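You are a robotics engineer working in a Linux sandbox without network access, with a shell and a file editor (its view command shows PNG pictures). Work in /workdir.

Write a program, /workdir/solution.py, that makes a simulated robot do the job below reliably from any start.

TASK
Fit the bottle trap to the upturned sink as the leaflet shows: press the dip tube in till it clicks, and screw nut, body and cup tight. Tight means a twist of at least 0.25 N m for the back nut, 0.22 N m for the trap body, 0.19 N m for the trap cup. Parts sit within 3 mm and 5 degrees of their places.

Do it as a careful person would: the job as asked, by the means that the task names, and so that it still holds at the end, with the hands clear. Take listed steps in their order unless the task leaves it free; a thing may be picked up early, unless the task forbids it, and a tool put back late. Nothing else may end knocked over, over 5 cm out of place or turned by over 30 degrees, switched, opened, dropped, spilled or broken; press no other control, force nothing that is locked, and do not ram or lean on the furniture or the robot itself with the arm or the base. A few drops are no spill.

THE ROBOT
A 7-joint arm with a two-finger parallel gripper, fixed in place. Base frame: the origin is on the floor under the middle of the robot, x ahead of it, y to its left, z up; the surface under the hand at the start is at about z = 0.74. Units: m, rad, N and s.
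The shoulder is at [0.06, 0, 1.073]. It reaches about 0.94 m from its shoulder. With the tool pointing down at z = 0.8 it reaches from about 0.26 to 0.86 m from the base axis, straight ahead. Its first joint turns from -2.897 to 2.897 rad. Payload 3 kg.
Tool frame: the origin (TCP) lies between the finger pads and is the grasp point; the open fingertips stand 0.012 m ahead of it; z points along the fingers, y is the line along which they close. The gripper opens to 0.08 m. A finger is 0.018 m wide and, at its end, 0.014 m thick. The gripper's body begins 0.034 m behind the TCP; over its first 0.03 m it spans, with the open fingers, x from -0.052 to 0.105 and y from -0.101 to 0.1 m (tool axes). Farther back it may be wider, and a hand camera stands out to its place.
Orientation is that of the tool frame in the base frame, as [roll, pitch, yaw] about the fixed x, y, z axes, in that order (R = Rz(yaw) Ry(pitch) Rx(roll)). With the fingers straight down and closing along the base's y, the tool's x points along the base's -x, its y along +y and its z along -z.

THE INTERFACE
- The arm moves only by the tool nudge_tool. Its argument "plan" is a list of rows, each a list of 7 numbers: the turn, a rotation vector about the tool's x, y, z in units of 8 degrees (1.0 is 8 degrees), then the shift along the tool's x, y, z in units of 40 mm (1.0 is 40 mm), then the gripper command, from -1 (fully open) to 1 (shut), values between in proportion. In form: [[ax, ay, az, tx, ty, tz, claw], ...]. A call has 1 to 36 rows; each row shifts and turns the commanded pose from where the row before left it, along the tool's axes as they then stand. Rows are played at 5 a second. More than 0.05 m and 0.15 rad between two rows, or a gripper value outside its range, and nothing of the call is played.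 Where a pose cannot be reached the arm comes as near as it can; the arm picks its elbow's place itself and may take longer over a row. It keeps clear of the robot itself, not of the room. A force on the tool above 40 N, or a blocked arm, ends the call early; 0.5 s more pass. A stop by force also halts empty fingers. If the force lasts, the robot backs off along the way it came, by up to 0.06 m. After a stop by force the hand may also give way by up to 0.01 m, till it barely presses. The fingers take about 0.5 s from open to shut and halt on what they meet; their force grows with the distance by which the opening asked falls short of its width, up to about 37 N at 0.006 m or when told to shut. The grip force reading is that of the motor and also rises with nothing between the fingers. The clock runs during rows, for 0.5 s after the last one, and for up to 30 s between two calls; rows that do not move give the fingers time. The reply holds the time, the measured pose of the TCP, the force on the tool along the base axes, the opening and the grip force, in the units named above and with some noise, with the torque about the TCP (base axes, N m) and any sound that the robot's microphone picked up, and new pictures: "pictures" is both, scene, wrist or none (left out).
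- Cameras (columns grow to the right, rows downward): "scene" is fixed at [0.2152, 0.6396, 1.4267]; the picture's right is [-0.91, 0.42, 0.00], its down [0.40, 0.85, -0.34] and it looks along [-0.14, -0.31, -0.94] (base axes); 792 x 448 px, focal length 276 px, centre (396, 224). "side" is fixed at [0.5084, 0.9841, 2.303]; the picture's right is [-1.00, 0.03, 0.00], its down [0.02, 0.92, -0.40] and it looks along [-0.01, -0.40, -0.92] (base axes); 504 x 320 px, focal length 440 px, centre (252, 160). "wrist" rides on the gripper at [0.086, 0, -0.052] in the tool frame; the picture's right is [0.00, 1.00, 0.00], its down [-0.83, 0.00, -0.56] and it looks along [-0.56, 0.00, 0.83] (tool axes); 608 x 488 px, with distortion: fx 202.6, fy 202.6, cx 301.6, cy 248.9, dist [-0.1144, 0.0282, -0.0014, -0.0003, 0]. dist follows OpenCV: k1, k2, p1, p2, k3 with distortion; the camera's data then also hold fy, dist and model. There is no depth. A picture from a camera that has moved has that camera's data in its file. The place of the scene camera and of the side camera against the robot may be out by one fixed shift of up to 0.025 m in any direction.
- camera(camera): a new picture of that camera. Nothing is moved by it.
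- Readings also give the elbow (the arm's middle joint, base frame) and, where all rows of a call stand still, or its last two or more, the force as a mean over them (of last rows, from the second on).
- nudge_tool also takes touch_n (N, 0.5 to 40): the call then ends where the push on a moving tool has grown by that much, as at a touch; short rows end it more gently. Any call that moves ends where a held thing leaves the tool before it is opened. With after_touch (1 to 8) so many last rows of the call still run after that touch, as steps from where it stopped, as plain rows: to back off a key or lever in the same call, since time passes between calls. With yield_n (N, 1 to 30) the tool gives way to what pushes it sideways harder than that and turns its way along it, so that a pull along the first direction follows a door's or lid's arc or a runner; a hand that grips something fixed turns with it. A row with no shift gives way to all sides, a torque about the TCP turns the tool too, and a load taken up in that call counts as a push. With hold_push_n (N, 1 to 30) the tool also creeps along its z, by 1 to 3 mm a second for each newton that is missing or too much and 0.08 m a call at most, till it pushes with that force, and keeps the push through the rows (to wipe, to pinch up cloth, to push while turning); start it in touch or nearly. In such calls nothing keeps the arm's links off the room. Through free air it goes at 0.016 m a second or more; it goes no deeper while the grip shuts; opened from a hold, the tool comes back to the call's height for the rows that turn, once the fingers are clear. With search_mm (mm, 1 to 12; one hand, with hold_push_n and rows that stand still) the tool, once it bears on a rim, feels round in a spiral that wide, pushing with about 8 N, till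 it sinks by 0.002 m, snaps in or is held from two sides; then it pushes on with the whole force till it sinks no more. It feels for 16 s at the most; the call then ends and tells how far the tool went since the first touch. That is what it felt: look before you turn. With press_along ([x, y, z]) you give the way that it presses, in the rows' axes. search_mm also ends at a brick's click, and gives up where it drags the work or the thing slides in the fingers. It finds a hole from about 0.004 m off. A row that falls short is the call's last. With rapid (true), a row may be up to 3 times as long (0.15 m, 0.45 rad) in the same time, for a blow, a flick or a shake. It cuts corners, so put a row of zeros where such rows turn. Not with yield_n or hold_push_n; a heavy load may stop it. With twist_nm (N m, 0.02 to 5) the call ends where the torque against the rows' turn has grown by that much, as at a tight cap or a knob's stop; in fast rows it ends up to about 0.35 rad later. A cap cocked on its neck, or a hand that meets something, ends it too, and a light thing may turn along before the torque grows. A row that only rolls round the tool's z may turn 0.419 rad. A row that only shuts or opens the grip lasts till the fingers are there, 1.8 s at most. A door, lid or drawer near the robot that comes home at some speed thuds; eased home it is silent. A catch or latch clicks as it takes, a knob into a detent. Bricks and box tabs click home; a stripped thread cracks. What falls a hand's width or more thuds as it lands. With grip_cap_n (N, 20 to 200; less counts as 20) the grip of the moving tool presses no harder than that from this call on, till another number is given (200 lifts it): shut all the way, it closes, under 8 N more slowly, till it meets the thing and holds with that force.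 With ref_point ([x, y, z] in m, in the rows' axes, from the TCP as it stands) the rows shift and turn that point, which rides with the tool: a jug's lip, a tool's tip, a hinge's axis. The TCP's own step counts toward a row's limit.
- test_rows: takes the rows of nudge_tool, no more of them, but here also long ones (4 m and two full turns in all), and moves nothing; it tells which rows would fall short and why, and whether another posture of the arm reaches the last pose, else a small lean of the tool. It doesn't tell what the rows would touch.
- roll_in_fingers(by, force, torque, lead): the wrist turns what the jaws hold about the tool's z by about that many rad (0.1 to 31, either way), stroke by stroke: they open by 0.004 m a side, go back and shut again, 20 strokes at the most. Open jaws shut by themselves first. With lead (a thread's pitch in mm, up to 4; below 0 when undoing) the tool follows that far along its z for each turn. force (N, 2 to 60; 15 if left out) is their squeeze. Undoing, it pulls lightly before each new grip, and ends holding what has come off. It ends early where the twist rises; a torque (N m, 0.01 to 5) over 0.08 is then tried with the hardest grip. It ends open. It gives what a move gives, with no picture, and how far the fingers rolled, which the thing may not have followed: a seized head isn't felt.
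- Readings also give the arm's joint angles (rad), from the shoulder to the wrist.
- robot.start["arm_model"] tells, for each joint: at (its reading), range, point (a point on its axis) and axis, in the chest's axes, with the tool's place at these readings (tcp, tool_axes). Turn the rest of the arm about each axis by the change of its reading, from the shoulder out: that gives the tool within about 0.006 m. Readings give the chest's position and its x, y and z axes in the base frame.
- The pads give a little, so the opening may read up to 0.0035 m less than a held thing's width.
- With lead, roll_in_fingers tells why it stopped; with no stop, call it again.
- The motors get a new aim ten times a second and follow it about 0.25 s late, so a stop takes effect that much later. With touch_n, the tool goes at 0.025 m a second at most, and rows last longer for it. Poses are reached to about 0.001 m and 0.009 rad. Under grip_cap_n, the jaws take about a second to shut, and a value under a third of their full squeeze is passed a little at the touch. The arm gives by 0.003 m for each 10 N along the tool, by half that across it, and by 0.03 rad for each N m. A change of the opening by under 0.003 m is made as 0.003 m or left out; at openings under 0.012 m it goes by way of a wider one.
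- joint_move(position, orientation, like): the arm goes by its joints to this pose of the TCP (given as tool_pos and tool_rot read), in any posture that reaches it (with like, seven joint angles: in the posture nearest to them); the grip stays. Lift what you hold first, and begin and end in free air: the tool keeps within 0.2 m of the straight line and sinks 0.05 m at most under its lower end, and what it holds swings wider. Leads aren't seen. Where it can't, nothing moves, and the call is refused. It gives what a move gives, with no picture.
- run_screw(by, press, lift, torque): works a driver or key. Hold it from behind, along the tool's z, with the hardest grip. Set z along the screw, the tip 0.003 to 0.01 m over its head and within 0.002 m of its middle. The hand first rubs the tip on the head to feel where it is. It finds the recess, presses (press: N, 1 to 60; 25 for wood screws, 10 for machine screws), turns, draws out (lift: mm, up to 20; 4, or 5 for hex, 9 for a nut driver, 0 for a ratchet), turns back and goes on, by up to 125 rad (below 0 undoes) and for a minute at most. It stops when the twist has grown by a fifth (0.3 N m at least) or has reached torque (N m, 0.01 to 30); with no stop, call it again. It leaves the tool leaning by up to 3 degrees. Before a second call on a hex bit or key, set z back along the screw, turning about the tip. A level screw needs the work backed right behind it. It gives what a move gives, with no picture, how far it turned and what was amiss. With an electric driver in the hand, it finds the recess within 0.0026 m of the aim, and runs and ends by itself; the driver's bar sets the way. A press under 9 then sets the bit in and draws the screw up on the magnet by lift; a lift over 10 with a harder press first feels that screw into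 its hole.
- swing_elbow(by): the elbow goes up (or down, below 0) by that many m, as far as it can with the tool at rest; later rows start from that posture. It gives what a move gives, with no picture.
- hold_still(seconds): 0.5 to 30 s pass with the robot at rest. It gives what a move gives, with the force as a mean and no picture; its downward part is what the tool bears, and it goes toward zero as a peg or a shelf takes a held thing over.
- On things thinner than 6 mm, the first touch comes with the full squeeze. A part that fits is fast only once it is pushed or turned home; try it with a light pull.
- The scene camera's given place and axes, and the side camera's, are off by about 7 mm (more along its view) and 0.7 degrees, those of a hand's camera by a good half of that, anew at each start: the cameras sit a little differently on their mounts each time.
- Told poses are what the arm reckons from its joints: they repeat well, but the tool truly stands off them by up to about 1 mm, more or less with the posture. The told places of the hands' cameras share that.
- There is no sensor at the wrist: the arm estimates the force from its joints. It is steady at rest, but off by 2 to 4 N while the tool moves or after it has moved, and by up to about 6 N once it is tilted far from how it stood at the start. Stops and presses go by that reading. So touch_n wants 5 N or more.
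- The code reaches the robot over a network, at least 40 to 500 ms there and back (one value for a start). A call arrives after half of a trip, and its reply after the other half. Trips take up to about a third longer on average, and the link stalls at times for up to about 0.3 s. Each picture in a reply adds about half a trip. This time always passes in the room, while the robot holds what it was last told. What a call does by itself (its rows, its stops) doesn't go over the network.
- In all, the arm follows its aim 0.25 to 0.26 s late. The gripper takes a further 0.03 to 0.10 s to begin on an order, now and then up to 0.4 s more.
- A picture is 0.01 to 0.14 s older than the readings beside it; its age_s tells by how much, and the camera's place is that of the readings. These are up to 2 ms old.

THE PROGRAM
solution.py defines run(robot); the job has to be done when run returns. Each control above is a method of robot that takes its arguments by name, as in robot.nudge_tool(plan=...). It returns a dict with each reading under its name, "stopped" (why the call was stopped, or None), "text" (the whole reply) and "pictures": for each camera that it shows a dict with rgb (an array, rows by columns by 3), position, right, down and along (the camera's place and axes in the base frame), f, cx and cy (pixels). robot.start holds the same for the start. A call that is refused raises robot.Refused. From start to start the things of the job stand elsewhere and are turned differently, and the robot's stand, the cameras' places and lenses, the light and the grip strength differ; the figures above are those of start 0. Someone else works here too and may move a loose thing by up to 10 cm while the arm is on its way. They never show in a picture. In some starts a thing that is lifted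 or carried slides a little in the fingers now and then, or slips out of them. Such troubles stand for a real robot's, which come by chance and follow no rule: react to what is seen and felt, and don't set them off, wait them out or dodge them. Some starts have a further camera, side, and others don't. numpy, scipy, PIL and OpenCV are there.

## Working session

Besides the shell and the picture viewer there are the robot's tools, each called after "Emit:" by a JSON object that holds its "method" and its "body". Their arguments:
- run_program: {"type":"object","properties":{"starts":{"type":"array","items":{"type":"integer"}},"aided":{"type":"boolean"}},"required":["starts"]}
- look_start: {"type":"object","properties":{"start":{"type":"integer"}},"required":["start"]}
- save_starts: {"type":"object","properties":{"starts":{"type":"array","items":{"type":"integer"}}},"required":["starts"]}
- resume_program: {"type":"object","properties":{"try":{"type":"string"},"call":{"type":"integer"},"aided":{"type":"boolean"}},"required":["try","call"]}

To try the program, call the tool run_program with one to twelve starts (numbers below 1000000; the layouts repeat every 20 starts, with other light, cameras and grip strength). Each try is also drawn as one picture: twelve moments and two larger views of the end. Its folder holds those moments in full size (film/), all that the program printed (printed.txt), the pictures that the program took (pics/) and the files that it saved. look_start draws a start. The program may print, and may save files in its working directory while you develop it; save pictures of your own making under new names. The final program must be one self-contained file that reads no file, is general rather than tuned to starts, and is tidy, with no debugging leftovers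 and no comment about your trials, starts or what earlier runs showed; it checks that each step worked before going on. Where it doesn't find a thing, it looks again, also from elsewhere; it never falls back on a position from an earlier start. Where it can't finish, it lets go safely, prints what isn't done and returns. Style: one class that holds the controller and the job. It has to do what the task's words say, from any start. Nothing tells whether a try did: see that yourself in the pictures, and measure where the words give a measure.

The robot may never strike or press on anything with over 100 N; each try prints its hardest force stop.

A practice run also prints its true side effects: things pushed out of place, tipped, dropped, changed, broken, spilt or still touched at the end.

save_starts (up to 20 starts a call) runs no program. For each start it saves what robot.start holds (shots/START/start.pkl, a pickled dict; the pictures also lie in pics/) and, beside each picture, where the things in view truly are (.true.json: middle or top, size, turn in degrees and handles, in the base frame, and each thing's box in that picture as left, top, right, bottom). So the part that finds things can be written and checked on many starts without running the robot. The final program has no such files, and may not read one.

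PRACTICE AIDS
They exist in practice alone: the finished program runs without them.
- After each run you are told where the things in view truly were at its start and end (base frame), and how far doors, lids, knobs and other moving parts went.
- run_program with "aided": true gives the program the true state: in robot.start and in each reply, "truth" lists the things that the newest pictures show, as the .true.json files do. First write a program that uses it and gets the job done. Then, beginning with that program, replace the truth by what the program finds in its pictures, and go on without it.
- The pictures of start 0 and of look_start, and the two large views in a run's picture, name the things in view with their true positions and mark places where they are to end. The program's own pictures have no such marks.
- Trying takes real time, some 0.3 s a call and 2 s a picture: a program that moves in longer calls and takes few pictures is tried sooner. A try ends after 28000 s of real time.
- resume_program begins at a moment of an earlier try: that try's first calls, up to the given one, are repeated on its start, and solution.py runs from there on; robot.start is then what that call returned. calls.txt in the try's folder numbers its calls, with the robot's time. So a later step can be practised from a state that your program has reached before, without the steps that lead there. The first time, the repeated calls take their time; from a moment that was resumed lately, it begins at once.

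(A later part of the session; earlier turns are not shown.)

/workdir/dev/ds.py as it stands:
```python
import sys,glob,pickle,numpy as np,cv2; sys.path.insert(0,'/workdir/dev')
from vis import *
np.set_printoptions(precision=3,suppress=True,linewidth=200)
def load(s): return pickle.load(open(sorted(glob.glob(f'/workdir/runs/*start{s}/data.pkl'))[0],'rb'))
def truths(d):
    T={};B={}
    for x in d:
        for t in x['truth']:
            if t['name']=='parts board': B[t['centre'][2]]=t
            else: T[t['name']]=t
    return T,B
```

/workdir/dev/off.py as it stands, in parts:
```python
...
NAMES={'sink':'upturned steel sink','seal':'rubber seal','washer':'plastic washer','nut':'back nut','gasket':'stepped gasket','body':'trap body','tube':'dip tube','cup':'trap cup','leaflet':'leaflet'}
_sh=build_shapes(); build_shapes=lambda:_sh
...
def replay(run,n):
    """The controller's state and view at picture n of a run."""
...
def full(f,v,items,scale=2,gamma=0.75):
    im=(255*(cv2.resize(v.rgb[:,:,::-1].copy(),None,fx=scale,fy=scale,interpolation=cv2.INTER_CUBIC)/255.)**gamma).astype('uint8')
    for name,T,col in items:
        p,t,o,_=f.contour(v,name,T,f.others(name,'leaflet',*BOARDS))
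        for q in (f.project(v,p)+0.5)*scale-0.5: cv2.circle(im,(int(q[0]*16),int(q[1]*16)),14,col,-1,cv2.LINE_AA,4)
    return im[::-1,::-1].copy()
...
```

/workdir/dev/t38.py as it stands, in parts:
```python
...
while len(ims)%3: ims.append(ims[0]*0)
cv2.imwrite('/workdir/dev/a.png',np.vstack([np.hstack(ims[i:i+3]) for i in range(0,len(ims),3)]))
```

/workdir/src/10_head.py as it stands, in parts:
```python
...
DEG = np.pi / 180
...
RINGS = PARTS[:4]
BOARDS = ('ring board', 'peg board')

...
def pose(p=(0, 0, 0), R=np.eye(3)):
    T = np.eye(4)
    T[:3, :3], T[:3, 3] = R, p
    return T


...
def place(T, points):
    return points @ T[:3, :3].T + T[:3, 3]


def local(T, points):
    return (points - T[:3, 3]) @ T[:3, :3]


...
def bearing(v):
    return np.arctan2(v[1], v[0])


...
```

```bash
cd /workdir; awk '/> install gasket/{p=1} p' runs/047_start38/log.txt | sed 's/ q [-0-9. ]*//' | head -60 | cut -c1-220; echo; grep -A10 '< survey' runs/047_start33/log.txt | cut -c1-150; awk '/> install gasket/{p=1} p' runs/047_start33/log.txt | grep -v '\] *\. ' | head -30 | cut -c1-200
```

```text
[154 377s]  > install gasket
[154 377s]    > fetch gasket
[154 377s]      > locate gasket
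[154 377s]        > look_closely gasket [ 51.1 608.7 757.5]
[155 385s]          . joint 0  p [ 42.9 604.2 891.8] e [-0.   0.  -0.3] F [ 0.4 -0.7  0.6] tz -0.17 op 68.8
[156 387s]          . nudge 1 {'pictures': 'wrist'} p [ 43.  604.2 891.8] e [ 0.1  0.  -0.3] F [ 0.5 -0.6  0.6] tz -0.17 op 68.8
[157 390s]          . joint 0  p [ 54.1 600.2 892.6] e [-0.   0.3  0.5] F [ 0.4 -0.1 -0.9] tz -0.15 op 68.8
[158 391s]          . nudge 1 {'pictures': 'wrist'} p [ 54.  600.2 892.5] e [-0.1  0.3  0.4] F [ 0.4 -0.1 -0.8] tz -0.14 op 68.8
[158 391s]          < match gasket = [0.961,[ 51.6 608.5 751.6]]  (1s)
[158 391s]        < look_closely = [0.960,[ 51.6 608.5 751.6]]  (8s)
[158 391s]      < locate = None gasket at [ 51.6 608.4 757.5] tilt 0.0 err [-0.4  0.4  0.5] true tilt 0 (8s)
[158 391s]      < plan_grasp gasket = plan(cost 1.1 slant 0 h 16 op 56 skew 0)  (3s)
[158 391s]      > pick gasket plan(cost 1.1 slant 0 h 16 op 56 skew 0)
[159 397s]        . nudge 1  p [ 54.  600.3 892.5] e [-0.1  0.4  0.4] F [ 0.4 -0.1 -0.8] tz -0.14 op 55.9
[160 400s]        . joint 0  p [ 51.3 608.2 804.1] e [-0.3 -0.2  0.1] F [-0.6 -0.4  0.3] tz -0.02 op 55.9
[161 401s]        . nudge 1 {'pictures': 'wrist'} p [ 51.3 608.3 804.2] e [-0.3 -0.1  0.2] F [-0.6 -0.3  0.3] tz -0.01 op 55.9
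[162 405s]        . nudge 11 {'touch_n': 8} p [ 51.4 608.  772.4] e [0.3 0.1 0.4] F [-0.9  1.   0.9] tz -0.03 op 55.9
[163 406s]        . nudge 4 {'touch_n': 8} p [ 51.4 608.1 768.1] e [0.3 0.2 0.1] F [0.2 0.9 0.5] tz 0.01 op 55.9
[164 408s]        . nudge 1  p [ 51.4 608.  768.4] e [0.3 0.1 0.4] F [0.4 0.7 1.3] tz 0.02 op 28.9
[165 409s]        . nudge 4  p [ 51.1 607.7 770.9] e [-0.  -0.2 -0.1] F [0.4 0.7 0.1] tz 0.00 op 28.9
[166 410s]        . nudge 1  p [ 51.1 607.7 771. ] e [-0.  -0.2 -0. ] F [0.4 0.8 0.1] tz 0.00 op 18.9
[167 413s]        . nudge 6  p [ 51.2 607.9 811.2] e [0.1 0.  0.2] F [-0.4 -0.9 -1. ] tz -0.21 op 18.9
[168 414s]        . nudge 1 {'pictures': 'wrist'} p [ 51.3 607.7 811.1] e [ 0.2 -0.2  0.1] F [-0.4 -1.  -1. ] tz -0.22 op 18.9
[168 414s]        < check_load view = None gasket at [ 48.3 606.6 800.6] tilt 0.1 err [-2.7 -1.4  2.6] true tilt 0 load [ 3.2 -0.  16. ] axis [   0.   -0. -100.] (0s)
[168 414s]      < pick = None  (15s)
[168 414s]    < fetch = None  (26s)
[168 414s]    > set_on gasket
[168 414s]      > hover gasket
[169 416s]        . nudge 3  p [ 51.5 607.  871.2] e [ 0.2 -0.7  0.1] F [0.7 0.3 0. ] tz -0.13 op 18.9
[170 419s]        . joint 0  p [368.9 393.7 919.8] e [-0.1 -0.5 -0.2] F [0.4 0.5 0.9] tz -0.14 op 18.9
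[171 420s]        . nudge 1 {'pictures': 'wrist'} p [368.6 394.1 919.8] e [-0.4 -0.1 -0.2] F [0.5 0.5 0.8] tz -0.15 op 18.9
[171 420s]        < check_load view = None gasket at [366.6 390.5 909.2] tilt 0.2 err [-2.4 -4.5  3.2] true tilt 0 load [ 4.2 -0.  16.1] axis [   0.   -0. -100.] (0s)
[171 420s]        < track_stack [view] = True sink at [366.9 390.9 807. ] tilt 0.0 err [-0.1 -0.1 -0. ] true tilt 0 axis [366.9 390.9 740. ] (0s)
[172 422s]        . nudge 3  p [369.  394.4 898.7] e [-0.  -0.2 -0.3] F [ 0.9 -0.1  0.7] tz -0.16 op 18.9
[173 423s]        . nudge 1 {'pictures': 'wrist'} p [369.  394.4 898.9] e [-0.  -0.2 -0.1] F [ 0.9 -0.1  0.6] tz -0.16 op 18.9
[173 423s]        < check_load view = None gasket at [367.  390.7 888.3] tilt 0.2 err [-2.  -4.3  2.3] true tilt 0 load [ 4.2 -0.1 16.1] axis [   0.   -0. -100.] (0s)
[173 423s]        < track_stack [view] = True sink at [367.1 391.1 807. ] tilt 0.0 err [ 0.1  0.1 -0. ] true tilt 0 axis [367.1 391.1 740. ] (0s)
[173 423s]      < hover = arr  (11s)
[174 425s]      . nudge 2  p [369.  394.4 893.3] e [-0.2 -0.4  0.3] F [ 0.7  0.1 -0.4] tz -0.12 op 18.9
[175 426s]        . nudge 6 {'touch_n': 6} p [369.  394.4 892.6] e [-0.2 -0.4  0. ] F [ 0.7  0.4 -0.3] tz -0.12 op 18.9stopped in row 2: the force on the tool changed by as much as was asked; the commanded pose now lies 
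[175 426s]      < lower 132.000 = 136.524  (1s)
[176 427s]      . nudge 1  p [369.  394.6 893.9] e [-0.2 -0.2  0.6] F [ 1.   0.5 -0.7] tz -0.17 op 18.9
[177 428s]      . nudge 1  p [369.  394.6 893.9] e [-0.2 -0.2  0.6] F [ 1.   0.5 -0.5] tz -0.17 op 50.7
[178 430s]      . nudge 5  p [368.7 394.1 929.3] e [-0.5 -0.7  0. ] F [ 1.  -0.9  0. ] tz -0.09 op 50.7
[178 430s]    < set_on = None  (18s)
[178 430s]    > inspect gasket
[178 430s]      > seen_on_stack gasket
[179 432s]        . joint 0  p [364.3 387.  987. ] e [-0.1  0.5  0.2] F [ 0.5 -0.6  0.4] tz -0.01 op 50.7
[180 434s]        . nudge 1 {'pictures': 'wrist'} p [364.3 387.1 986.7] e [-0.1  0.6 -0.1] F [ 0.4 -0.8  0.4] tz -0.02 op 50.7
[181 437s]        . joint 0  p [361.6 393.  986.7] e [-0.4  0.  -0.1] F [0.4 0.  0.5] tz -0.13 op 50.7
[182 438s]        . nudge 1 {'pictures': 'wrist'} p [361.6 393.  986.6] e [-0.4  0.  -0.2] F [0.4 0.  0.5] tz -0.14 op 50.7
[182 438s]        < track_stack [view,view] = True sink at [367.3 391.6 807. ] tilt 0.0 err [ 0.3  0.6 -0. ] true tilt 0 axis [367.3 391.6 740. ] (0s)
[182 438s]      < seen_on_stack = True gasket at [371.1 394.6 877.9] tilt 25.5 err [ 0.1  0.6 -0.1] true tilt 28 sink at [367.3 391.6 807. ] tilt 0.0 err [ 0.3  0.6 -0. ] true tilt 0 (6s)
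[182 438s]    < inspect = False  (6s)
[182 438s]    > inspect gasket
[182 438s]      > seen_on_stack gasket
[183 441s]        . joint 0  p [362.5 393.6 986.8] e [0.2 0.1 0. ] F [ 0.4 -0.2 -0.1] tz -0.10 op 50.7
[184 442s]        . nudge 1 {'pictures': 'wrist'} p [362.5 393.5 986.9] e [ 0.2 -0.   0.1] F [ 0.4 -0.1 -0.1] tz -0.10 op 50.7
[185 445s]        . joint 0  p [364.4 387.2 987. ] e [-0.2  0.2  0.2] F [ 0.3  0.3 -0.5] tz -0.11 op 50.7
[186 446s]        . nudge 1 {'pictures': 'wrist'} p [364.5 387.  986.9] e [-0.1  0.   0.1] F [ 0.3  0.2 -0.5] tz -0.11 op 50.7

[28 74s]  < survey = None 
   sink at [441.5 226.4 807. ] tilt 0.0 err [0.5 0.4 0. ] true tilt 0
   unknown
   unknown
   unknown
   unknown
   body at [140.9 468.1 802.9] tilt 0.5 err [-559.1  381.1   25.9] true tilt 89
   tube at [100.9 310.4 748.6] tilt 92.5 err [-509.1  259.4  -16.4] true tilt 90
   unknown
   mount [-5.1 -0.5  4.6] (113s)
[28 74s]  > install seal
[206 518s]  > install gasket
[206 518s]    > fetch gasket
[206 518s]      > locate gasket
[210 528s]        < match gasket = [0.000,[ 446.4 -140.2  745.4]]  (1s)
[214 536s]        < match gasket = [0.264,[169.  461.3 751.4]]  (1s)
[218 543s]        < match gasket = [0.000,[293.3  -8.9 749.3]]  (1s)
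[218 543s]        < match gasket = [0.000,[581.  106.6 744.9]]  (1s)
[218 543s]        < match gasket = [0.000,[490.4 248.1 825.3]]  (1s)
[218 543s]        < match gasket = [0.000,[488.3 250.3 826.3]]  (1s)
[218 543s]        < match gasket = [0.000,[456.3 265.  831.3]]  (1s)
[218 543s]        < match gasket = [0.000,[375.6 245.1 827.7]]  (1s)
[218 543s]        < match gasket = [0.000,[375.  243.7 829.7]]  (1s)
[218 543s]        < match gasket = [0.000,[395.9 209.5 820.8]]  (1s)
[218 543s]        < match gasket = [0.000,[439.3 161.1 822.8]]  (1s)
[218 543s]        < match gasket = [0.000,[485.6 158.6 829.1]]  (1s)
[218 543s]        < match gasket = [-0.000,[573.9 208.9 743. ]]  (1s)
[218 543s]        < match gasket = [0.000,[569.  273.2 737.5]]  (1s)
[218 543s]        < match gasket = [0.000,[485.  352.2 744.6]]  (1s)
[218 543s]        < match gasket = [0.000,[481.6 351.9 744. ]]  (1s)
[218 543s]        < match gasket = [0.000,[385.5 358.  742.2]]  (2s)
[218 543s]        < match gasket = [0.000,[277.7 333.2 745.8]]  (1s)
[218 543s]        < match gasket = [0.000,[323.3 250.5 748. ]]  (1s)
[218 543s]        < match gasket = [0.000,[268.3 140.6 740.2]]  (1s)
[218 543s]        < match gasket = [0.000,[333.9  76.  742. ]]  (1s)
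[218 543s]        < match gasket = [0.000,[471.5  89.8 734.9]]  (1s)
[218 543s]        < match gasket = [0.000,[538.   64.3 745.8]]  (1s)
[218 543s]        < match gasket = [0.000,[600.5 109.7 733.7]]  (1s)
[224 578s]        < match gasket = [0.000,[634.  181.9 741.8]]  (2s)
[224 578s]        < match gasket = [0.000,[505.3 129.5 737.6]]  (2s)
[224 578s]        < match gasket = [0.000,[529.1 150.3 738.8]]  (2s)
```

```bash
cd /workdir; for r in runs/044_* runs/047_*; do echo $r; grep -E 'check_load view = None gasket|lower 132|seen_on_stack = True gasket' $r/log.txt | sed 's/at \[[^]]*\]//g; s/sink.*//' | cut -c1-150 | sed -n '1p;3,5p'; done
```

```text
runs/044_start24
runs/044_start27
[174 408s]        < check_load view = None gasket  tilt 0.2 err [-0.9  0.4 -0.4] true tilt 2 load [ 5.5  0.  18.2] axis [-34.2   0.2 -94. ] (0s)
[178 417s]        < check_load view = None gasket  tilt 0.3 err [-0.3  0.5 -0.1] true tilt 2 load [ 5.7  0.  18.2] axis [-34.2   0.7 -94. ] (0s)
[180 422s]      < lower 132.000 = 132.029  (2s)
[187 434s]      < seen_on_stack = True gasket  tilt 0.0 err [0.1 0.3 0.4] true tilt 2 
runs/044_start28
[177 406s]        < check_load view = None gasket  tilt 0.2 err [-0.4  0.4  0.4] true tilt 0 load [ 0.1  0.  16.4] axis [   0.    0. -100.] (0s)
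[182 415s]        < check_load view = None gasket  tilt 0.1 err [-2.4 -1.6  2.2] true tilt 0 load [ 3.2  0.  16.4] axis [   0.    0. -100.] (0s)
[184 419s]      < lower 132.000 = 135.380  (2s)
[191 431s]      < seen_on_stack = True gasket  tilt 0.0 err [-1.1  0.1  0.6] true tilt 8 
runs/044_start29
[163 361s]        < check_load view = None gasket  tilt 0.1 err [ 0.6 -0.7 -0.1] true tilt 0 load [-0.  -0.  17.3] axis [   0.   -0. -100.] (0s)
[167 368s]        < check_load view = None gasket  tilt 0.2 err [ 0.7 -0.3 -0.2] true tilt 0 load [-0.3 -0.1 17.3] axis [   0.   -0. -100.] (0s)
[169 371s]      < lower 132.000 = 131.826  (2s)
[176 382s]      < seen_on_stack = True gasket  tilt 0.8 err [ 0.7 -0.2 -0.6] true tilt 0 
runs/044_start30
[163 356s]        < check_load view = None gasket  tilt 0.1 err [-0.2 -0.4  0.4] true tilt 0 load [-0.5 -0.  16.4] axis [   0.   -0. -100.] (0s)
[167 363s]        < check_load view = None gasket  tilt 0.2 err [-1.8 -1.7  2.4] true tilt 0 load [ 2.7 -0.  16.4] axis [   0.   -0. -100.] (0s)
[169 366s]      < lower 132.000 = 135.587  (2s)
[176 377s]      < seen_on_stack = True gasket  tilt 9.3 err [0.2 0.3 0.2] true tilt 8 
runs/044_start31
[187 374s]        < check_load view = None gasket  tilt 0.2 err [ 0.2  0.4 -0.2] true tilt 0 load [ 0.5  0.  16. ] axis [   0.    0. -100.] (0s)
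[192 382s]        < check_load view = None gasket  tilt 0.1 err [0.  0.6 0.3] true tilt 0 load [ 0.5  0.1 16. ] axis [   0.    0. -100.] (0s)
[194 385s]      < lower 132.000 = 133.042  (2s)
[201 395s]      < seen_on_stack = True gasket  tilt 0.0 err [ 0.4 -0.2 -0.5] true tilt 0 
runs/047_start32
[164 345s]        < check_load view = None gasket  tilt 0.0 err [-2.1  0.   1.7] true tilt 1 load [ 1.5 -0.  16.1] axis [  -0.   -0. -100.] (0s)
[169 352s]        < check_load view = None gasket  tilt 0.1 err [-2.1 -1.8  1.4] true tilt 1 load [ 1.6 -0.  16.1] axis [  -0.   -0. -100.] (0s)
[171 356s]      < lower 132.000 = 133.776  (2s)
[178 366s]      < seen_on_stack = True gasket  tilt 0.0 err [ 0.1 -0.7 -0.1] true tilt 2 
runs/047_start33
runs/047_start34
[165 389s]        < check_load view = None gasket  tilt 0.1 err [-0.4 -1.4  0.6] true tilt 1 load [ 1.6 -0.  15.8] axis [   0.   -0. -100.] (0s)
[170 397s]        < check_load view = None gasket  tilt 0.1 err [-1.6  0.7  0.7] true tilt 1 load [ 1.5 -0.1 15.8] axis [   0.   -0. -100.] (0s)
[172 401s]      < lower 132.000 = 133.306  (2s)
[179 413s]      < seen_on_stack = True gasket  tilt 0.0 err [-0.1  0.1 -0.2] true tilt 1 
runs/047_start35
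[164 369s]        < check_load view = None gasket  tilt 0.2 err [-0.6 -2.2  1.3] true tilt 0 load [ 1.4  0.  16. ] axis [   0.    0. -100.] (0s)
[169 376s]        < check_load view = None gasket  tilt 0.1 err [-2.4 -0.4  1.5] true tilt 0 load [ 1.4  0.  16. ] axis [   0.    0. -100.] (0s)
[171 379s]      < lower 132.000 = 133.101  (3s)
[178 390s]      < seen_on_stack = True gasket  tilt 0.0 err [ 0.2 -0.5  0.2] true tilt 1 
runs/047_start36
[164 349s]        < check_load view = None gasket  tilt 0.2 err [-2.3 -0.4  1.4] true tilt 0 load [ 1.5  0.  15.9] axis [   0.   -0. -100.] (0s)
[169 357s]        < check_load view = None gasket  tilt 0.3 err [-1.6 -1.5  0.8] true tilt 0 load [ 1.4 -0.  15.9] axis [   0.   -0. -100.] (1s)
[171 360s]      < lower 132.000 = 133.597  (2s)
[178 370s]      < seen_on_stack = True gasket  tilt 0.7 err [-0.1 -0.7 -0.2] true tilt 0 
runs/047_start37
[169 380s]        < check_load view = None gasket  tilt 0.2 err [-1.3 -0.2  0. ] true tilt 0 load [ 1.1  0.  16.3] axis [   0.    0. -100.] (1s)
[173 387s]        < check_load view = None gasket  tilt 0.1 err [-0.1  0.5  0.4] true tilt 0 load [ 0.7  0.  16.3] axis [   0.    0. -100.] (1s)
[175 391s]      < lower 132.000 = 132.423  (2s)
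[182 402s]      < seen_on_stack = True gasket  tilt 0.0 err [-0.3 -0.  -0.5] true tilt 0 
runs/047_start38
[168 414s]        < check_load view = None gasket  tilt 0.1 err [-2.7 -1.4  2.6] true tilt 0 load [ 3.2 -0.  16. ] axis [   0.   -0. -100.] (0s)
[173 423s]        < check_load view = None gasket  tilt 0.2 err [-2.  -4.3  2.3] true tilt 0 load [ 4.2 -0.1 16.1] axis [   0.   -0. -100.] (0s)
[175 426s]      < lower 132.000 = 136.524  (1s)
[182 438s]      < seen_on_stack = True gasket  tilt 25.5 err [ 0.1  0.6 -0.1] true tilt 28 
runs/047_start39
[167 379s]        < check_load view = None gasket  tilt 0.1 err [ 0.8 -1.9  1. ] true tilt 0 load [ 2.  -0.  16.3] axis [   0.   -0. -100.] (0s)
[172 386s]        < check_load view = None gasket  tilt 0.2 err [-2.2 -1.   1.7] true tilt 0 load [ 2.1 -0.  16.3] axis [  -0.   -0. -100.] (0s)
[174 390s]      < lower 132.000 = 133.458  (2s)
[181 402s]      < seen_on_stack = True gasket  tilt 0.0 err [-0.5  0.3 -0.6] true tilt 0 
```

```bash
cd /workdir; grep -l 'passed its limit' runs/046_*/log.txt; for r in $(grep -l 'passed its limit' runs/046_*/log.txt); do echo $r; grep -B9 'nudge 1 .*passed its limit' $r | sed 's/ q [-0-9. ]*//' | cut -c1-200 | head -24; done; cat dev/off.py; cat dev/t22.py | head -50
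```

```text
runs/046_start34/log.txt
runs/046_start35/log.txt
runs/046_start37/log.txt
runs/046_start38/log.txt
runs/046_start34/log.txt
[60 137s]    < plan_grasp gasket = None  (0s)
[60 137s]    < plan_grasp gasket = plan(cost 2.0 slant 140 h -7 op 56 skew 0)  (13s)
[60 137s]    > pick gasket plan(cost 2.0 slant 140 h -7 op 56 skew 0)
[61 147s]      . nudge 1  p [406.6  85.4 892.5] e [ 0.3 -0.1 -0.4] F [-0.1  0.7  0.7] tz 0.02 op 56.0 j7 -0.87  
[62 150s]      . joint 0  p [440.9  99.1 827.5] e [-0.3  0.1  0.1] F [-1.7  0.   1.1] tz 0.23 op 56.0 j7 0.12  
[63 151s]      . nudge 2  p [441.5  99.4 797.6] e [0.3 0.4 0.2] F [-0.8 -2.2  2.8] tz 0.09 op 56.0 j7 0.12  
[64 152s]      . nudge 1 {'pictures': 'wrist'} p [441.1  99.3 797.8] e [-0.1  0.3  0.4] F [-0.5 -2.6  2.6] tz 0.06 op 56.0 j7 0.12  
[65 155s]      . nudge 11 {'touch_n': 8} p [420.9 100.5 772.9] e [-0.1  0.6  0. ] F [-1.  -1.7  1.6] tz 0.09 op 56.0 j7 0.11  
[66 157s]      . nudge 4 {'touch_n': 8} p [418.5 100.4 769.9] e [0.  0.4 0.1] F [-0.9 -2.1  2. ] tz 0.09 op 56.0 j7 0.11  
[67 158s]      . nudge 1  p [419.2 100.5 771.4] e [0. 0. 0.] F [ 1.1 -0.5  4. ] tz 0.05 op 16.6 j7 0.11 stopped in row 1: the force on the tool passed its limit at 40 N (the readings are from after th
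runs/046_start35/log.txt
runs/046_start37/log.txt
[452 966s]      < confirm_loose = True gasket at [252.3 595.7 757.5] tilt 0.0 err [0.3 0.7 0.5] true tilt 0 (7s)
[452 966s]    < locate = None  (22s)
[452 966s]    < plan_grasp gasket = plan(cost 0.7 slant 0 h 16 op 56 skew 0)  (1s)
[452 966s]    > pick gasket plan(cost 0.7 slant 0 h 16 op 56 skew 0)
[453 970s]      . nudge 1  p [256.5 588.5 883.2] e [-0.1 -0.  -0.1] F [ 0.7 -0.2 -1. ] tz 0.19 op 56.2 j7 -0.66  
[454 972s]      . joint 0  p [252.5 596.  804. ] e [0.2 0.3 0. ] F [-0.7 -0.3 -0.6] tz -0.02 op 56.2 j7 0.50  
[455 973s]      . nudge 1 {'pictures': 'wrist'} p [252.1 596.  804.3] e [-0.2  0.3  0.3] F [ 0.1 -0.1 -1.2] tz -0.01 op 56.2 j7 0.50  
[456 976s]      . nudge 11 {'touch_n': 8} p [252.4 595.8 772.3] e [ 0.2 -0.1  0.3] F [-0.9  1.   0. ] tz 0.12 op 56.2 j7 0.50  
[457 978s]      . nudge 4 {'touch_n': 8} p [252.4 596.  767.7] e [ 0.2  0.1 -0.3] F [ 0.3 -0.7  1.7] tz 0.02 op 56.2 j7 0.50  
[458 979s]      . nudge 1  p [252.4 596.8 769.6] e [0. 0. 0.] F [-0.6 -1.8  4.1] tz -0.02 op 17.9 j7 0.50 stopped in row 1: the force on the tool passed its limit at 40 N (the readings are from after 
runs/046_start38/log.txt
[222 503s]      < confirm_loose = True gasket at [331.  190.7 745.5] tilt 0.0 err [0.  0.7 0.5] true tilt 0 (11s)
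[222 503s]    < locate = None  (49s)
[222 503s]    < plan_grasp gasket = plan(cost 1.4 slant 10 h 17 op 56 skew 0)  (5s)
[222 503s]    > pick gasket plan(cost 1.4 slant 10 h 17 op 56 skew 0)
[223 510s]      . nudge 1  p [317.4 158.5 875.6] e [ 0.2  0.4 -0.2] F [-0.3 -0.3  0.2] tz -0.10 op 55.9 j7 1.33  
[224 514s]      . joint 0  p [333.3 196.5 792.7] e [-0.3  0.1 -0.1] F [0.3 0.8 1. ] tz -0.06 op 55.9 j7 -0.27  
[225 515s]      . nudge 1 {'pictures': 'wrist'} p [333.5 196.7 792.8] e [-0.1  0.3 -0. ] F [0.3 0.9 1. ] tz -0.06 op 55.9 j7 -0.27  
[226 518s]      . nudge 11 {'touch_n': 8} p [330.8 191.8 761.5] e [-0.2  0.6  0.1] F [-0.8  0.7  0. ] tz -0.02 op 55.9 j7 -0.20  
[227 520s]      . nudge 5 {'touch_n': 8} p [330.5 191.  757.4] e [-0.2  0.4 -0. ] F [-0.4  0.2 -0.4] tz -0.05 op 55.9 j7 -0.19  
[228 521s]      . nudge 1  p [330.6 190.7 758.4] e [0. 0. 0.] F [-0.4  0.1  4.6] tz -0.01 op 19.2 j7 -0.19 stopped in row 1: the force on the tool passed its limit at 40 N (the readings are from after
import sys,glob,pickle,time; sys.path.insert(0,'/workdir/dev')
from ds import load,truths,grid
exec(''.join(open(f).read() for f in sorted(glob.glob('/workdir/src/[1-8]*.py'))))
np.set_printoptions(precision=2,suppress=True,linewidth=200)
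NAMES={'sink':'upturned steel sink','seal':'rubber seal','washer':'plastic washer','nut':'back nut','gasket':'stepped gasket','body':'trap body','tube':'dip tube','cup':'trap cup','leaflet':'leaflet'}
_sh=build_shapes(); build_shapes=lambda:_sh
def camera_pose(p): return pose(p['position'],axes(p['along'],np.array(p['right'])))
def setup(s):
    d=load(s); st=pickle.load(open(f'/workdir/shots/{s%20}/start.pkl','rb'))
    f=TrapFitter(SimpleNamespace(start=st))
    Ms=[np.linalg.inv(pose(x['p'],x['R']))@camera_pose(x['pic']) for x in d]
    f.told_mount=pose(np.median([m[:3,3] for m in Ms],0),turn(np.median([turn_of(m[:3,:3]) for m in Ms],0))); f.mount=f.told_mount.copy()
    V={}
    for x in d:
        v=f.develop(x['pic']); v.tool=pose(x['p'],x['R']); v.rgb=x['pic']['rgb']; v.truth={t['name']:t for t in x['truth']}; V.setdefault(x['tag'],[]).append(v)
    return f,V,d
def overlay(f,v,name,T,half=60,scale=3,hiders=(),gamma=0.75,draw=True):
    c=f.project(v,place(T,f.shapes[name].centre)); c=np.round(c)
    im=cv2.getRectSubPix(v.rgb[:,:,::-1].copy(),(2*half+1,2*half+1),(float(c[0]),float(c[1])))
    im=(255*(cv2.resize(im,None,fx=scale,fy=scale,interpolation=cv2.INTER_CUBIC)/255.)**gamma).astype('uint8')
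    p,t,o,_=f.contour(v,name,T,hiders)
    for q,oo in zip((f.project(v,p)-c+half+0.5)*scale-0.5,o):
        if draw: cv2.circle(im,(int(q[0]*16),int(q[1]*16)),14,(0,255,0) if oo else (0,255,255),-1,cv2.LINE_AA,4)
    return im[::-1,::-1].copy()
def replay(run,n):
    """The controller's state and view at picture n of a run."""
    d=glob.glob(f'/workdir/runs/{run:03d}_*')[0] if isinstance(run,int) else '/workdir/runs/'+run
    m=pickle.load(open(f'{d}/m{n:03d}.pkl','rb')); s=int(d.split('start')[-1])
    f=TrapFitter(SimpleNamespace(start=pickle.load(open(f'/workdir/shots/{s%20}/start.pkl','rb'))))
    vars(f).update(m['state']); f.reading=m['reading']; f.opening=0 if f.held else f.reading['opening']; f.span=GRIPS[f.held][0]*MM if f.held else None
    rgb=cv2.imread(f'{d}/v{n:03d}.jpg')[::-1,::-1,::-1].copy()
    ps=sorted(glob.glob(f'{d}/pics/*_wrist.png'),key=lambda p:int(p.split('/')[-1].split('_')[0])); first=int(sorted(glob.glob(f'{d}/m???.pkl'))[0][-7:-4])
    for p in ps[n-first:n-first+2]:
        exact=cv2.imread(p)[:,:,::-1].copy()
        if np.abs(exact.astype(int)-rgb).mean()<3.5: rgb=exact; break
    else: print('jpeg only',n)
    v=f.develop({**m['pic'],'rgb':rgb}); v.rgb=rgb; v.n=n; v.call=m['call']
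    v.truth={t['name']:t for t in m['reading'].get('truth',[])}
    return f,v
def full(f,v,items,scale=2,gamma=0.75):
    im=(255*(cv2.resize(v.rgb[:,:,::-1].copy(),None,fx=scale,fy=scale,interpolation=cv2.INTER_CUBIC)/255.)**gamma).astype('uint8')
    for name,T,col in items:
        p,t,o,_=f.contour(v,name,T,f.others(name,'leaflet',*BOARDS))
        for q in (f.project(v,p)+0.5)*scale-0.5: cv2.circle(im,(int(q[0]*16),int(q[1]*16)),14,col,-1,cv2.LINE_AA,4)
    return im[::-1,::-1].copy()
def crop(f,v,point,items,half=70,scale=5,gamma=0.75):
    c=np.round(f.project(v,point))
    im=cv2.getRectSubPix(v.rgb[:,:,::-1].copy(),(2*half+1,2*half+1),(float(c[0]),float(c[1])))
    im=(255*(cv2.resize(im,None,fx=scale,fy=scale,interpolation=cv2.INTER_CUBIC)/255.)**gamma).astype('uint8')
    for name,T,col in items:
        p,t,o,_=f.contour(v,name,T,f.others(name,'leaflet',*BOARDS))
        for q in (f.project(v,p)-c+half+0.5)*scale-0.5: cv2.circle(im,(int(q[0]*16),int(q[1]*16)),20,col,-1,cv2.LINE_AA,4)
    return im[::-1,::-1].copy()
exec(open('/workdir/dev/off.py').read())
import os
part=sys.argv[1]; errs=[]
for run in sys.argv[2:]:
    run=os.path.basename(run); base=None
    for m in sorted(glob.glob(f'/workdir/runs/{run}/m???.pkl')):
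        st=pickle.load(open(m,'rb'))['state']
        if not st['held'] or part not in ('all',st['held']): base=None; continue
        n=int(m[-7:-4]); f,v=replay(run,n)
        if base is not None and st['held']==held and np.abs((f.load-base)[:3,3]).max()<0.03: f.load=base
        held=st['held']; before=f.load; f.opening=GRIPS[held][1]*MM
        if held=='gasket': f.span=0.04
        try: f.check_load(v); r='ok'
        except RuntimeError as e: r=str(e)
        hv=SimpleNamespace(**{**vars(v),'tool':np.eye(4)}); sh='held gasket' if held=='gasket' else held
        t=v.truth.get(NAMES[held]); base=f.load
        if not t: continue
        T=v.tool@f.load; e=tilt_of(T)/DEG-t['tilt']
        if held in ('tube','seal','washer'): e=min(e,tilt_of(T)/DEG-180+t['tilt'],key=abs)
        ec=(place(T,f.shapes[held].centre)-t['centre'])*1000; errs.append((e,np.linalg.norm(ec)))
        if abs(e)>1.6 or np.linalg.norm(ec)>2.6 or r!='ok' or tilt_of(np.linalg.inv(before)@f.load)>2.5*DEG:
            print(run,n,held,r,'score %.2f'%(f.score(sh,f.load,[hv],showing=0.4) if sh in f.shapes else 0),'col %.2f'%f.colour_share(held,f.load,[hv]),'d',(f.load-before)[:3,3]*1000,'dtilt %.1f'%(tilt_of(np.linalg.inv(before)@f.load)/DEG),'ERR %.1f'%e,ec)
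errs=np.array(errs); print(len(errs),'rms',np.sqrt((errs**2).mean(0)))
```

```bash
cd /workdir; cat > dev/t41.py <<'EOF'
exec(open('/workdir/dev/off.py').read())
run=sys.argv[1]; ns=list(map(int,sys.argv[2:]))
last=sorted(glob.glob(f'/workdir/runs/{run}/m???.pkl'))
fl,_=replay(run,16)
ims=[]
for n in ns:
    f,v=replay(run,n); f.things=fl.things; f.mount=fl.mount
    ims.append(full(f,v,[(k,f.things[k],c) for k,c in (('sink',(255,0,255)),('ring board',(0,255,0)),('peg board',(0,0,255)),('leaflet',(255,255,0)))],1))
for k in ('sink','leaflet')+BOARDS: print(k,fl.things[k][:3,3],bearing(fl.things[k][:3,0])/DEG)
cv2.imwrite('/workdir/dev/a.png',np.vstack([np.hstack(ims[:2]),np.hstack(ims[2:4])]))
EOF
python dev/t41.py 047_start33 1 2 3 4; head -30 runs/047_start33/log.txt | cut -c1-170
```

```text
sink [0.44 0.23 0.74] 1.2224205792185686e-07
leaflet [0.68 0.52 0.74] -40.39183617810692
ring board [0.7  0.04 0.74] -44.82011823108509
peg board [0.21 0.49 0.74] -38.30555935187085
[0 0s]  > survey
[1 2s]    . joint 0  p [ 273.2  357.1 1200.3] e [-0.  -0.5  0.3] F [ 1.3 -3.1 -0.7] tz -0.05 op 79.9 q 0.98 -0.46 0.04 2.20 0.02 1.40 0.10   
[2 3s]    . nudge 1 {'pictures': 'wrist'} p [ 273.3  357.2 1200.3] e [ 0.1 -0.4  0.3] F [ 1.5 -1.8 -0.8] tz -0.03 op 79.9 q 0.98 -0.46 0.04 2.20 0.02 1.40 0.10   
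[3 5s]    . joint 0  p [ 301.1  488.3 1130.1] e [0.1 0.8 0.1] F [-0.1 -2.1  0.6] tz -0.11 op 79.9 q 1.00 -0.04 0.11 1.97 0.01 1.22 0.09   
[4 6s]    . nudge 1 {'pictures': 'wrist'} p [ 301.5  487.9 1129.9] e [ 0.5  0.4 -0.1] F [ 0.  -1.4 -0.2] tz -0.06 op 79.9 q 1.00 -0.05 0.11 1.97 0.01 1.22 0.09   
[5 8s]    . joint 0  p [ 571.   -47.4 1130.3] e [-0.  -0.3  0.3] F [-1.3 -1.3  0.8] tz -0.12 op 79.9 q -0.05 -0.14 -0.04 2.07 -0.01 1.21 -0.01   
[6 9s]    . nudge 1 {'pictures': 'wrist'} p [ 570.9  -47.  1130.3] e [-0.1  0.1  0.3] F [ 0.  -0.6 -0.8] tz -0.09 op 79.9 q -0.05 -0.14 -0.04 2.07 -0.01 1.21 -0.01   
[7 11s]    . joint 0  p [ 413.   209.1 1130.3] e [-0.2  0.4  0.3] F [-1.  -2.8  0. ] tz -0.05 op 79.9 q 0.53 -0.46 0.01 2.38 0.00 1.22 0.07   
[8 12s]    . nudge 1 {'pictures': 'wrist'} p [ 413.4  208.8 1130.3] e [0.2 0.1 0.3] F [-1. -3.  0.] tz -0.05 op 79.9 q 0.53 -0.46 0.01 2.38 0.00 1.22 0.07   
[9 18s]    . joint 0  p [434.  218.9 914.5] e [-0.6  0.3  0.2] F [ 0.  -1.6  0.5] tz -0.04 op 79.9 q 0.76 -0.10 -0.11 2.80 0.76 0.06 -0.88   
[10 19s]    . nudge 1 {'pictures': 'wrist'} p [433.8 218.8 914.3] e [-0.8  0.2  0. ] F [-0.3 -1.8  0.4] tz -0.04 op 79.9 q 0.76 -0.10 -0.11 2.80 0.75 0.06 -0.88   
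[11 21s]    . joint 0  p [ 434.2  237.6 1015.4] e [-0.3  0.2  0.3] F [ 0.6 -2.8 -1. ] tz -0.13 op 79.9 q 0.57 -0.25 -0.04 2.50 0.12 0.87 -1.51   
[12 22s]    . nudge 1 {'pictures': 'wrist'} p [ 434.6  237.1 1015.6] e [ 0.1 -0.3  0.5] F [ 0.6 -0.9 -0.8] tz -0.16 op 79.9 q 0.57 -0.25 -0.04 2.50 0.12 0.87 -1.51   
[13 24s]    . joint 0  p [ 413.3  219.6 1050.7] e [-0.6  0.  -0.2] F [-0.5 -1.7 -1.2] tz -0.07 op 79.9 q 0.79 -0.48 -0.21 2.65 -0.24 0.78 -2.63   
[14 25s]    . nudge 1 {'pictures': 'wrist'} p [ 413.3  219.7 1050.8] e [-0.6  0.1 -0.1] F [ 0.8 -2.  -1.6] tz -0.08 op 79.9 q 0.79 -0.48 -0.21 2.65 -0.24 0.78 -2.62   
[15 29s]    . joint 0  p [461.8 234.2 935.8] e [ 0.8 -0.1 -0.3] F [-0.1 -1.8  0.5] tz 0.02 op 79.9 q 0.53 -0.03 0.00 2.50 0.00 0.67 0.05   
[16 30s]    . nudge 1 {'pictures': 'wrist'} p [461.8 234.3 936. ] e [ 0.8 -0.  -0.1] F [-0.2 -1.8  0.6] tz 0.01 op 79.9 q 0.53 -0.03 0.00 2.50 0.00 0.67 0.05   
[17 33s]    . joint 0  p [445.2 211.5 922.9] e [-0.  -0.2  0.2] F [ 0.5 -0.1 -2. ] tz 0.02 op 79.9 q 0.45 -0.07 0.07 2.59 -0.16 0.63 1.68   
[18 34s]    . nudge 1 {'pictures': 'wrist'} p [445.2 211.6 922.9] e [-0.  -0.1  0.2] F [ 0.5  0.  -2.1] tz 0.04 op 79.9 q 0.45 -0.07 0.07 2.59 -0.16 0.63 1.68   
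[19 36s]    . joint 0  p [451.1 130.3 936. ] e [-0.3  0.5  0.3] F [ 0.1 -2.7  0.6] tz -0.11 op 79.9 q 0.29 -0.17 -0.03 2.67 0.49 0.67 1.29   
[20 36s]    . nudge 1 {'pictures': 'wrist'} p [451.2 130.3 935.9] e [-0.2  0.5  0.2] F [ 0.1 -2.6  0.4] tz -0.12 op 79.9 q 0.29 -0.17 -0.03 2.67 0.48 0.67 1.29   
[21 39s]    . joint 0  p [197.9 482.9 966.1] e [-0.8  0.1  0.2] F [-0.4 -1.7 -0.4] tz -0.02 op 79.9 q 1.03 0.01 0.26 2.35 -0.00 0.78 0.86   
[22 40s]    . nudge 1 {'pictures': 'wrist'} p [198.4 482.7 966.1] e [-0.3 -0.1  0.2] F [-0.5 -1.6 -0.4] tz -0.02 op 79.9 q 1.03 0.01 0.26 2.35 0.00 0.78 0.86   
[23 43s]    . joint 0  p [248.8 461.  965.9] e [ 0.5 -0.3 -0. ] F [ 0.6 -1.4 -1.9] tz -0.04 op 79.9 q 0.95 0.00 0.23 2.37 0.00 0.78 -0.65   
[24 44s]    . nudge 1 {'pictures': 'wrist'} p [248.6 461.  965.9] e [ 0.3 -0.3 -0. ] F [ 0.6 -1.5 -1.9] tz -0.04 op 79.9 q 0.95 0.00 0.23 2.37 0.00 0.78 -0.65   
[24 44s]    < match body = [0.303,[153.7 464.  754.9]]  (6s)
[24 44s]    < match body = [0.185,[270.1 445.7 846.4]]  (8s)
[24 44s]    < match body = [0.133,[ 38.5 274.1 766.1]]  (6s)
[24 44s]    < match body = [0.095,[207.  626.5 763.6]]  (6s)
[24 44s]    < match body = [0.135,[329.2 499.2 847.9]]  (4s)
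```

View /workdir/dev/a.png

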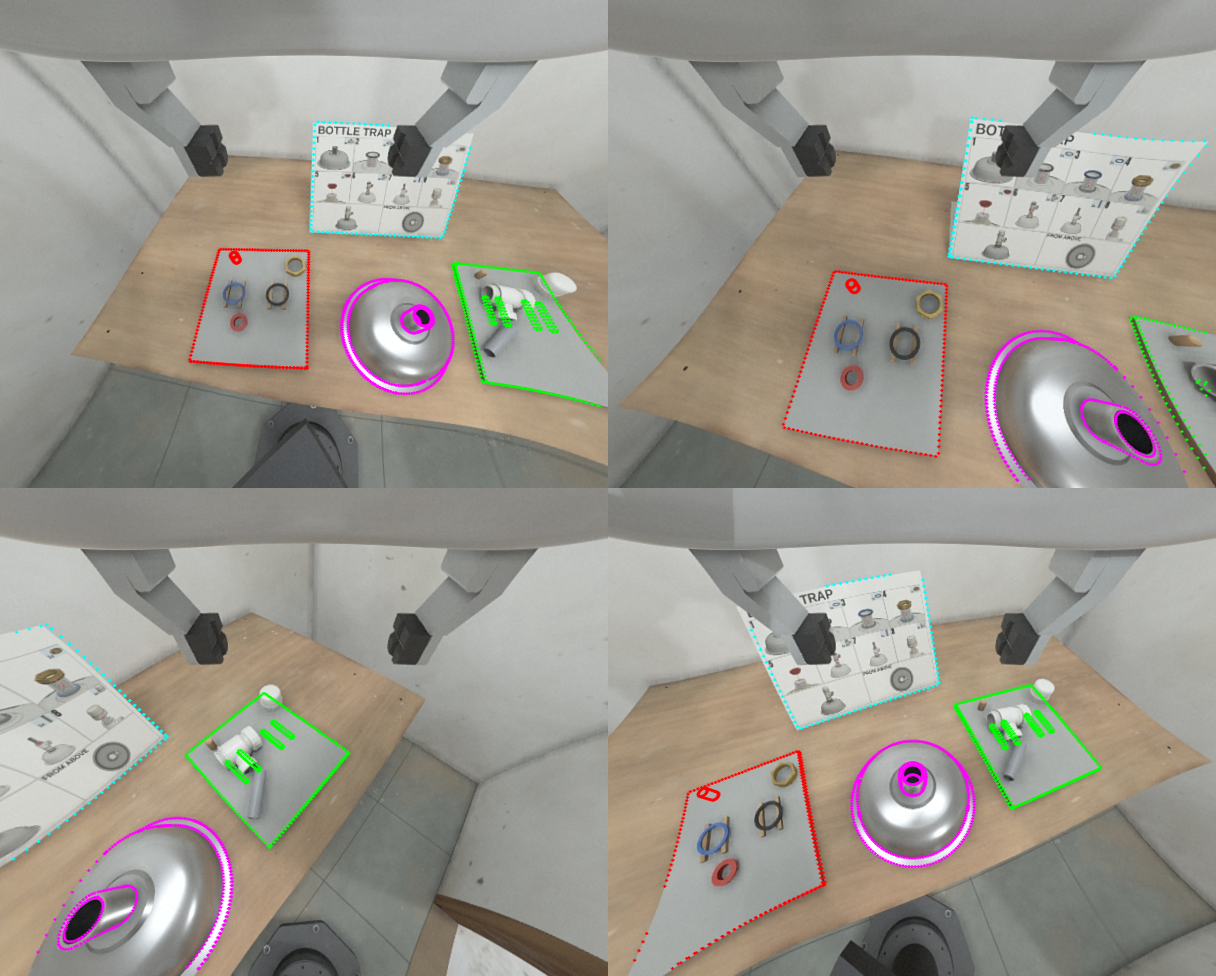

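```bash
cd /workdir; cat > dev/t42.py <<'EOF'
exec(open('/workdir/dev/off.py').read())
import os
for run in sorted(glob.glob('/workdir/runs/0[34]*')):
    if int(os.path.basename(run)[:3]) in (43,45,46): continue
    prev=None
    for m in sorted(glob.glob(f'{run}/m???.pkl')):
        d=pickle.load(open(m,'rb')); st=d['state']; r=d['reading']; held=st.get('held')
        t={t['name']:t for t in r.get('truth',[])}.get(NAMES.get(held))
        if not held or not t or st.get('load') is None: prev=None; continue
        T=pose(r['tool_pos'],Rotation.from_euler('xyz',r['tool_rot']).as_matrix())
        c=local(T,np.array(t['centre'])); g=-T[2,:3]
        if prev is None or prev[0]!=held: prev=(held,place(st['load'],_sh[held].centre),g,'pick')
        dd=(c-prev[1])*1000
        if np.linalg.norm(dd)>2.0 and held!='body' or np.linalg.norm(dd)>3: print(os.path.basename(run),m[-7:-4],held,prev[3],'d',dd.round(1),'g before',prev[2].round(1),'g now',g.round(1),'op %.1f'%(r['opening']*1000))
        prev=(held,c,g,'')
EOF
python dev/t42.py | cut -c1-150 | tail -90
```

```text
030_start13 034 nut pick d [ 1.9 -0.1  1.1] g before [0. 0. 1.] g now [0. 0. 1.] op 50.6
034_start13 042 gasket pick d [ 1.6 -0.3 40.4] g before [0. 0. 1.] g now [0. 0. 1.] op 29.4
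034_start13 043 gasket  d [-18.6  13.3   1.5] g before [0. 0. 1.] g now [-0.5 -0.   0.8] op 29.4
034_start13 056 gasket pick d [ 1.4  0.9 22.2] g before [0. 0. 1.] g now [0. 0. 1.] op 30.1
034_start13 057 gasket  d [31.4 -0.2 12.7] g before [0. 0. 1.] g now [0.3 0.  1. ] op 30.1
034_start13 061 gasket pick d [-3.6  0.3 23.8] g before [-0.1  0.   1. ] g now [-0.1  0.   1. ] op 30.1
034_start13 062 gasket  d [26.4  0.9 17.5] g before [-0.1  0.   1. ] g now [0.2 0.  1. ] op 30.1
034_start13 066 gasket pick d [-3.  -0.3 21.3] g before [-0.1 -0.   1. ] g now [-0.1 -0.   1. ] op 30.1
034_start13 067 gasket  d [24.1  1.  18.8] g before [-0.1 -0.   1. ] g now [0.1 0.  1. ] op 30.1
034_start13 071 gasket pick d [-2.1  0.2 24.1] g before [-0.1  0.   1. ] g now [-0.1  0.   1. ] op 30.1
034_start13 072 gasket  d [25.9  0.5 17.7] g before [-0.1  0.   1. ] g now [0.1 0.  1. ] op 30.1
034_start13 076 gasket pick d [ 164.9 -248.7  -85.1] g before [0. 0. 1.] g now [0. 0. 1.] op 30.1
035_start13 026 gasket pick d [-1.4 -0.   6.9] g before [-0.1  0.   1. ] g now [-0.1  0.   1. ] op 30.4
035_start13 027 gasket  d [-6.  -1.3 32.7] g before [-0.1  0.   1. ] g now [-0.1  0.   1. ] op 29.4
035_start13 031 gasket pick d [-0.8 -0.2  4.7] g before [-0.1  0.   1. ] g now [-0.1  0.   1. ] op 33.0
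035_start13 036 gasket pick d [-5.1  0.8 40.2] g before [-0.1  0.   1. ] g now [-0.1  0.   1. ] op 35.8
035_start13 041 gasket pick d [ 0.9 -0.4  3.7] g before [0. 0. 1.] g now [0. 0. 1.] op 34.2
035_start13 046 gasket pick d [ 1.9 -0.7 41.1] g before [0. 0. 1.] g now [0. 0. 1.] op 35.5
037_start13 072 tube pick d [-2.5 -0.3 -0.4] g before [-0.4  0.   0.9] g now [-0.4  0.   0.9] op 23.0
037_start13 078 tube pick d [-1.9  0.7  0.3] g before [-0.4 -0.   0.9] g now [-0.4 -0.   0.9] op 23.0
037_start13 170 tube pick d [-1.6 -0.1  1.3] g before [-0.4 -0.   0.9] g now [-0.4 -0.   0.9] op 23.4
037_start13 193 tube pick d [-2.  -0.7  0.6] g before [-0.4 -0.   0.9] g now [-0.4 -0.   0.9] op 23.0
037_start13 239 tube pick d [-2.1  0.3  0.6] g before [-0.4  0.   0.9] g now [-0.4  0.   0.9] op 23.4
037_start13 262 tube pick d [-1.8  0.1  1.2] g before [-0.4 -0.   0.9] g now [-0.4 -0.   0.9] op 23.4
038_start2 018 tube pick d [ 0.5 -0.2  2. ] g before [-0.5  0.   0.9] g now [-0.5  0.   0.9] op 23.2
038_start3 024 tube  d [ 0.6 -1.7 -1.1] g before [-0.1  0.   1. ] g now [0.9 0.  0.5] op 24.7
040_start4 082 tube pick d [-1.9  0.7  0.8] g before [-0.3 -0.   1. ] g now [-0.3 -0.   1. ] op 23.2
040_start4 084 tube  d [ 3.5 -0.8  0.3] g before [-0.1  0.1  1. ] g now [1.  0.  0.3] op 23.2
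041_start0 035 nut  d [0.8 2.  0.6] g before [0.  0.1 1. ] g now [ 0.3 -0.   0.9] op 50.3
042_start26 072 tube  d [-1.   0.   2.3] g before [-0.1 -0.   1. ] g now [ 0.9 -0.   0.4] op 23.0
042_start26 074 tube  d [-2.1 -0.5  3. ] g before [ 0.8 -0.   0.5] g now [-0.5  0.   0.8] op 23.0
042_start26 081 tube  d [2.3 0.6 0.6] g before [ 0.9 -0.   0.5] g now [-0.5 -0.   0.9] op 23.0
044_start28 107 tube  d [-1.4  0.   1.8] g before [-0.1 -0.   1. ] g now [ 0.9 -0.   0.5] op 22.9
044_start30 043 gasket  d [0.6 0.2 2.1] g before [-0.  0.  1.] g now [-0.  0.  1.] op 18.0
047_start33 043 washer  d [-6.7  0.1  2.6] g before [ 0.3 -0.   0.9] g now [ 0.3 -0.   0.9] op 53.3
047_start36 018 seal pick d [ 2.  -0.4 -0.1] g before [-0.2  0.   1. ] g now [-0.2  0.   1. ] op 7.8
047_start37 068 tube  d [ 0.6  2.  -0.2] g before [-0.1 -0.   1. ] g now [ 1.  -0.   0.3] op 23.8
047_start38 042 gasket pick d [0.3 0.4 2.6] g before [ 0. -0.  1.] g now [ 0. -0.  1.] op 18.9
```

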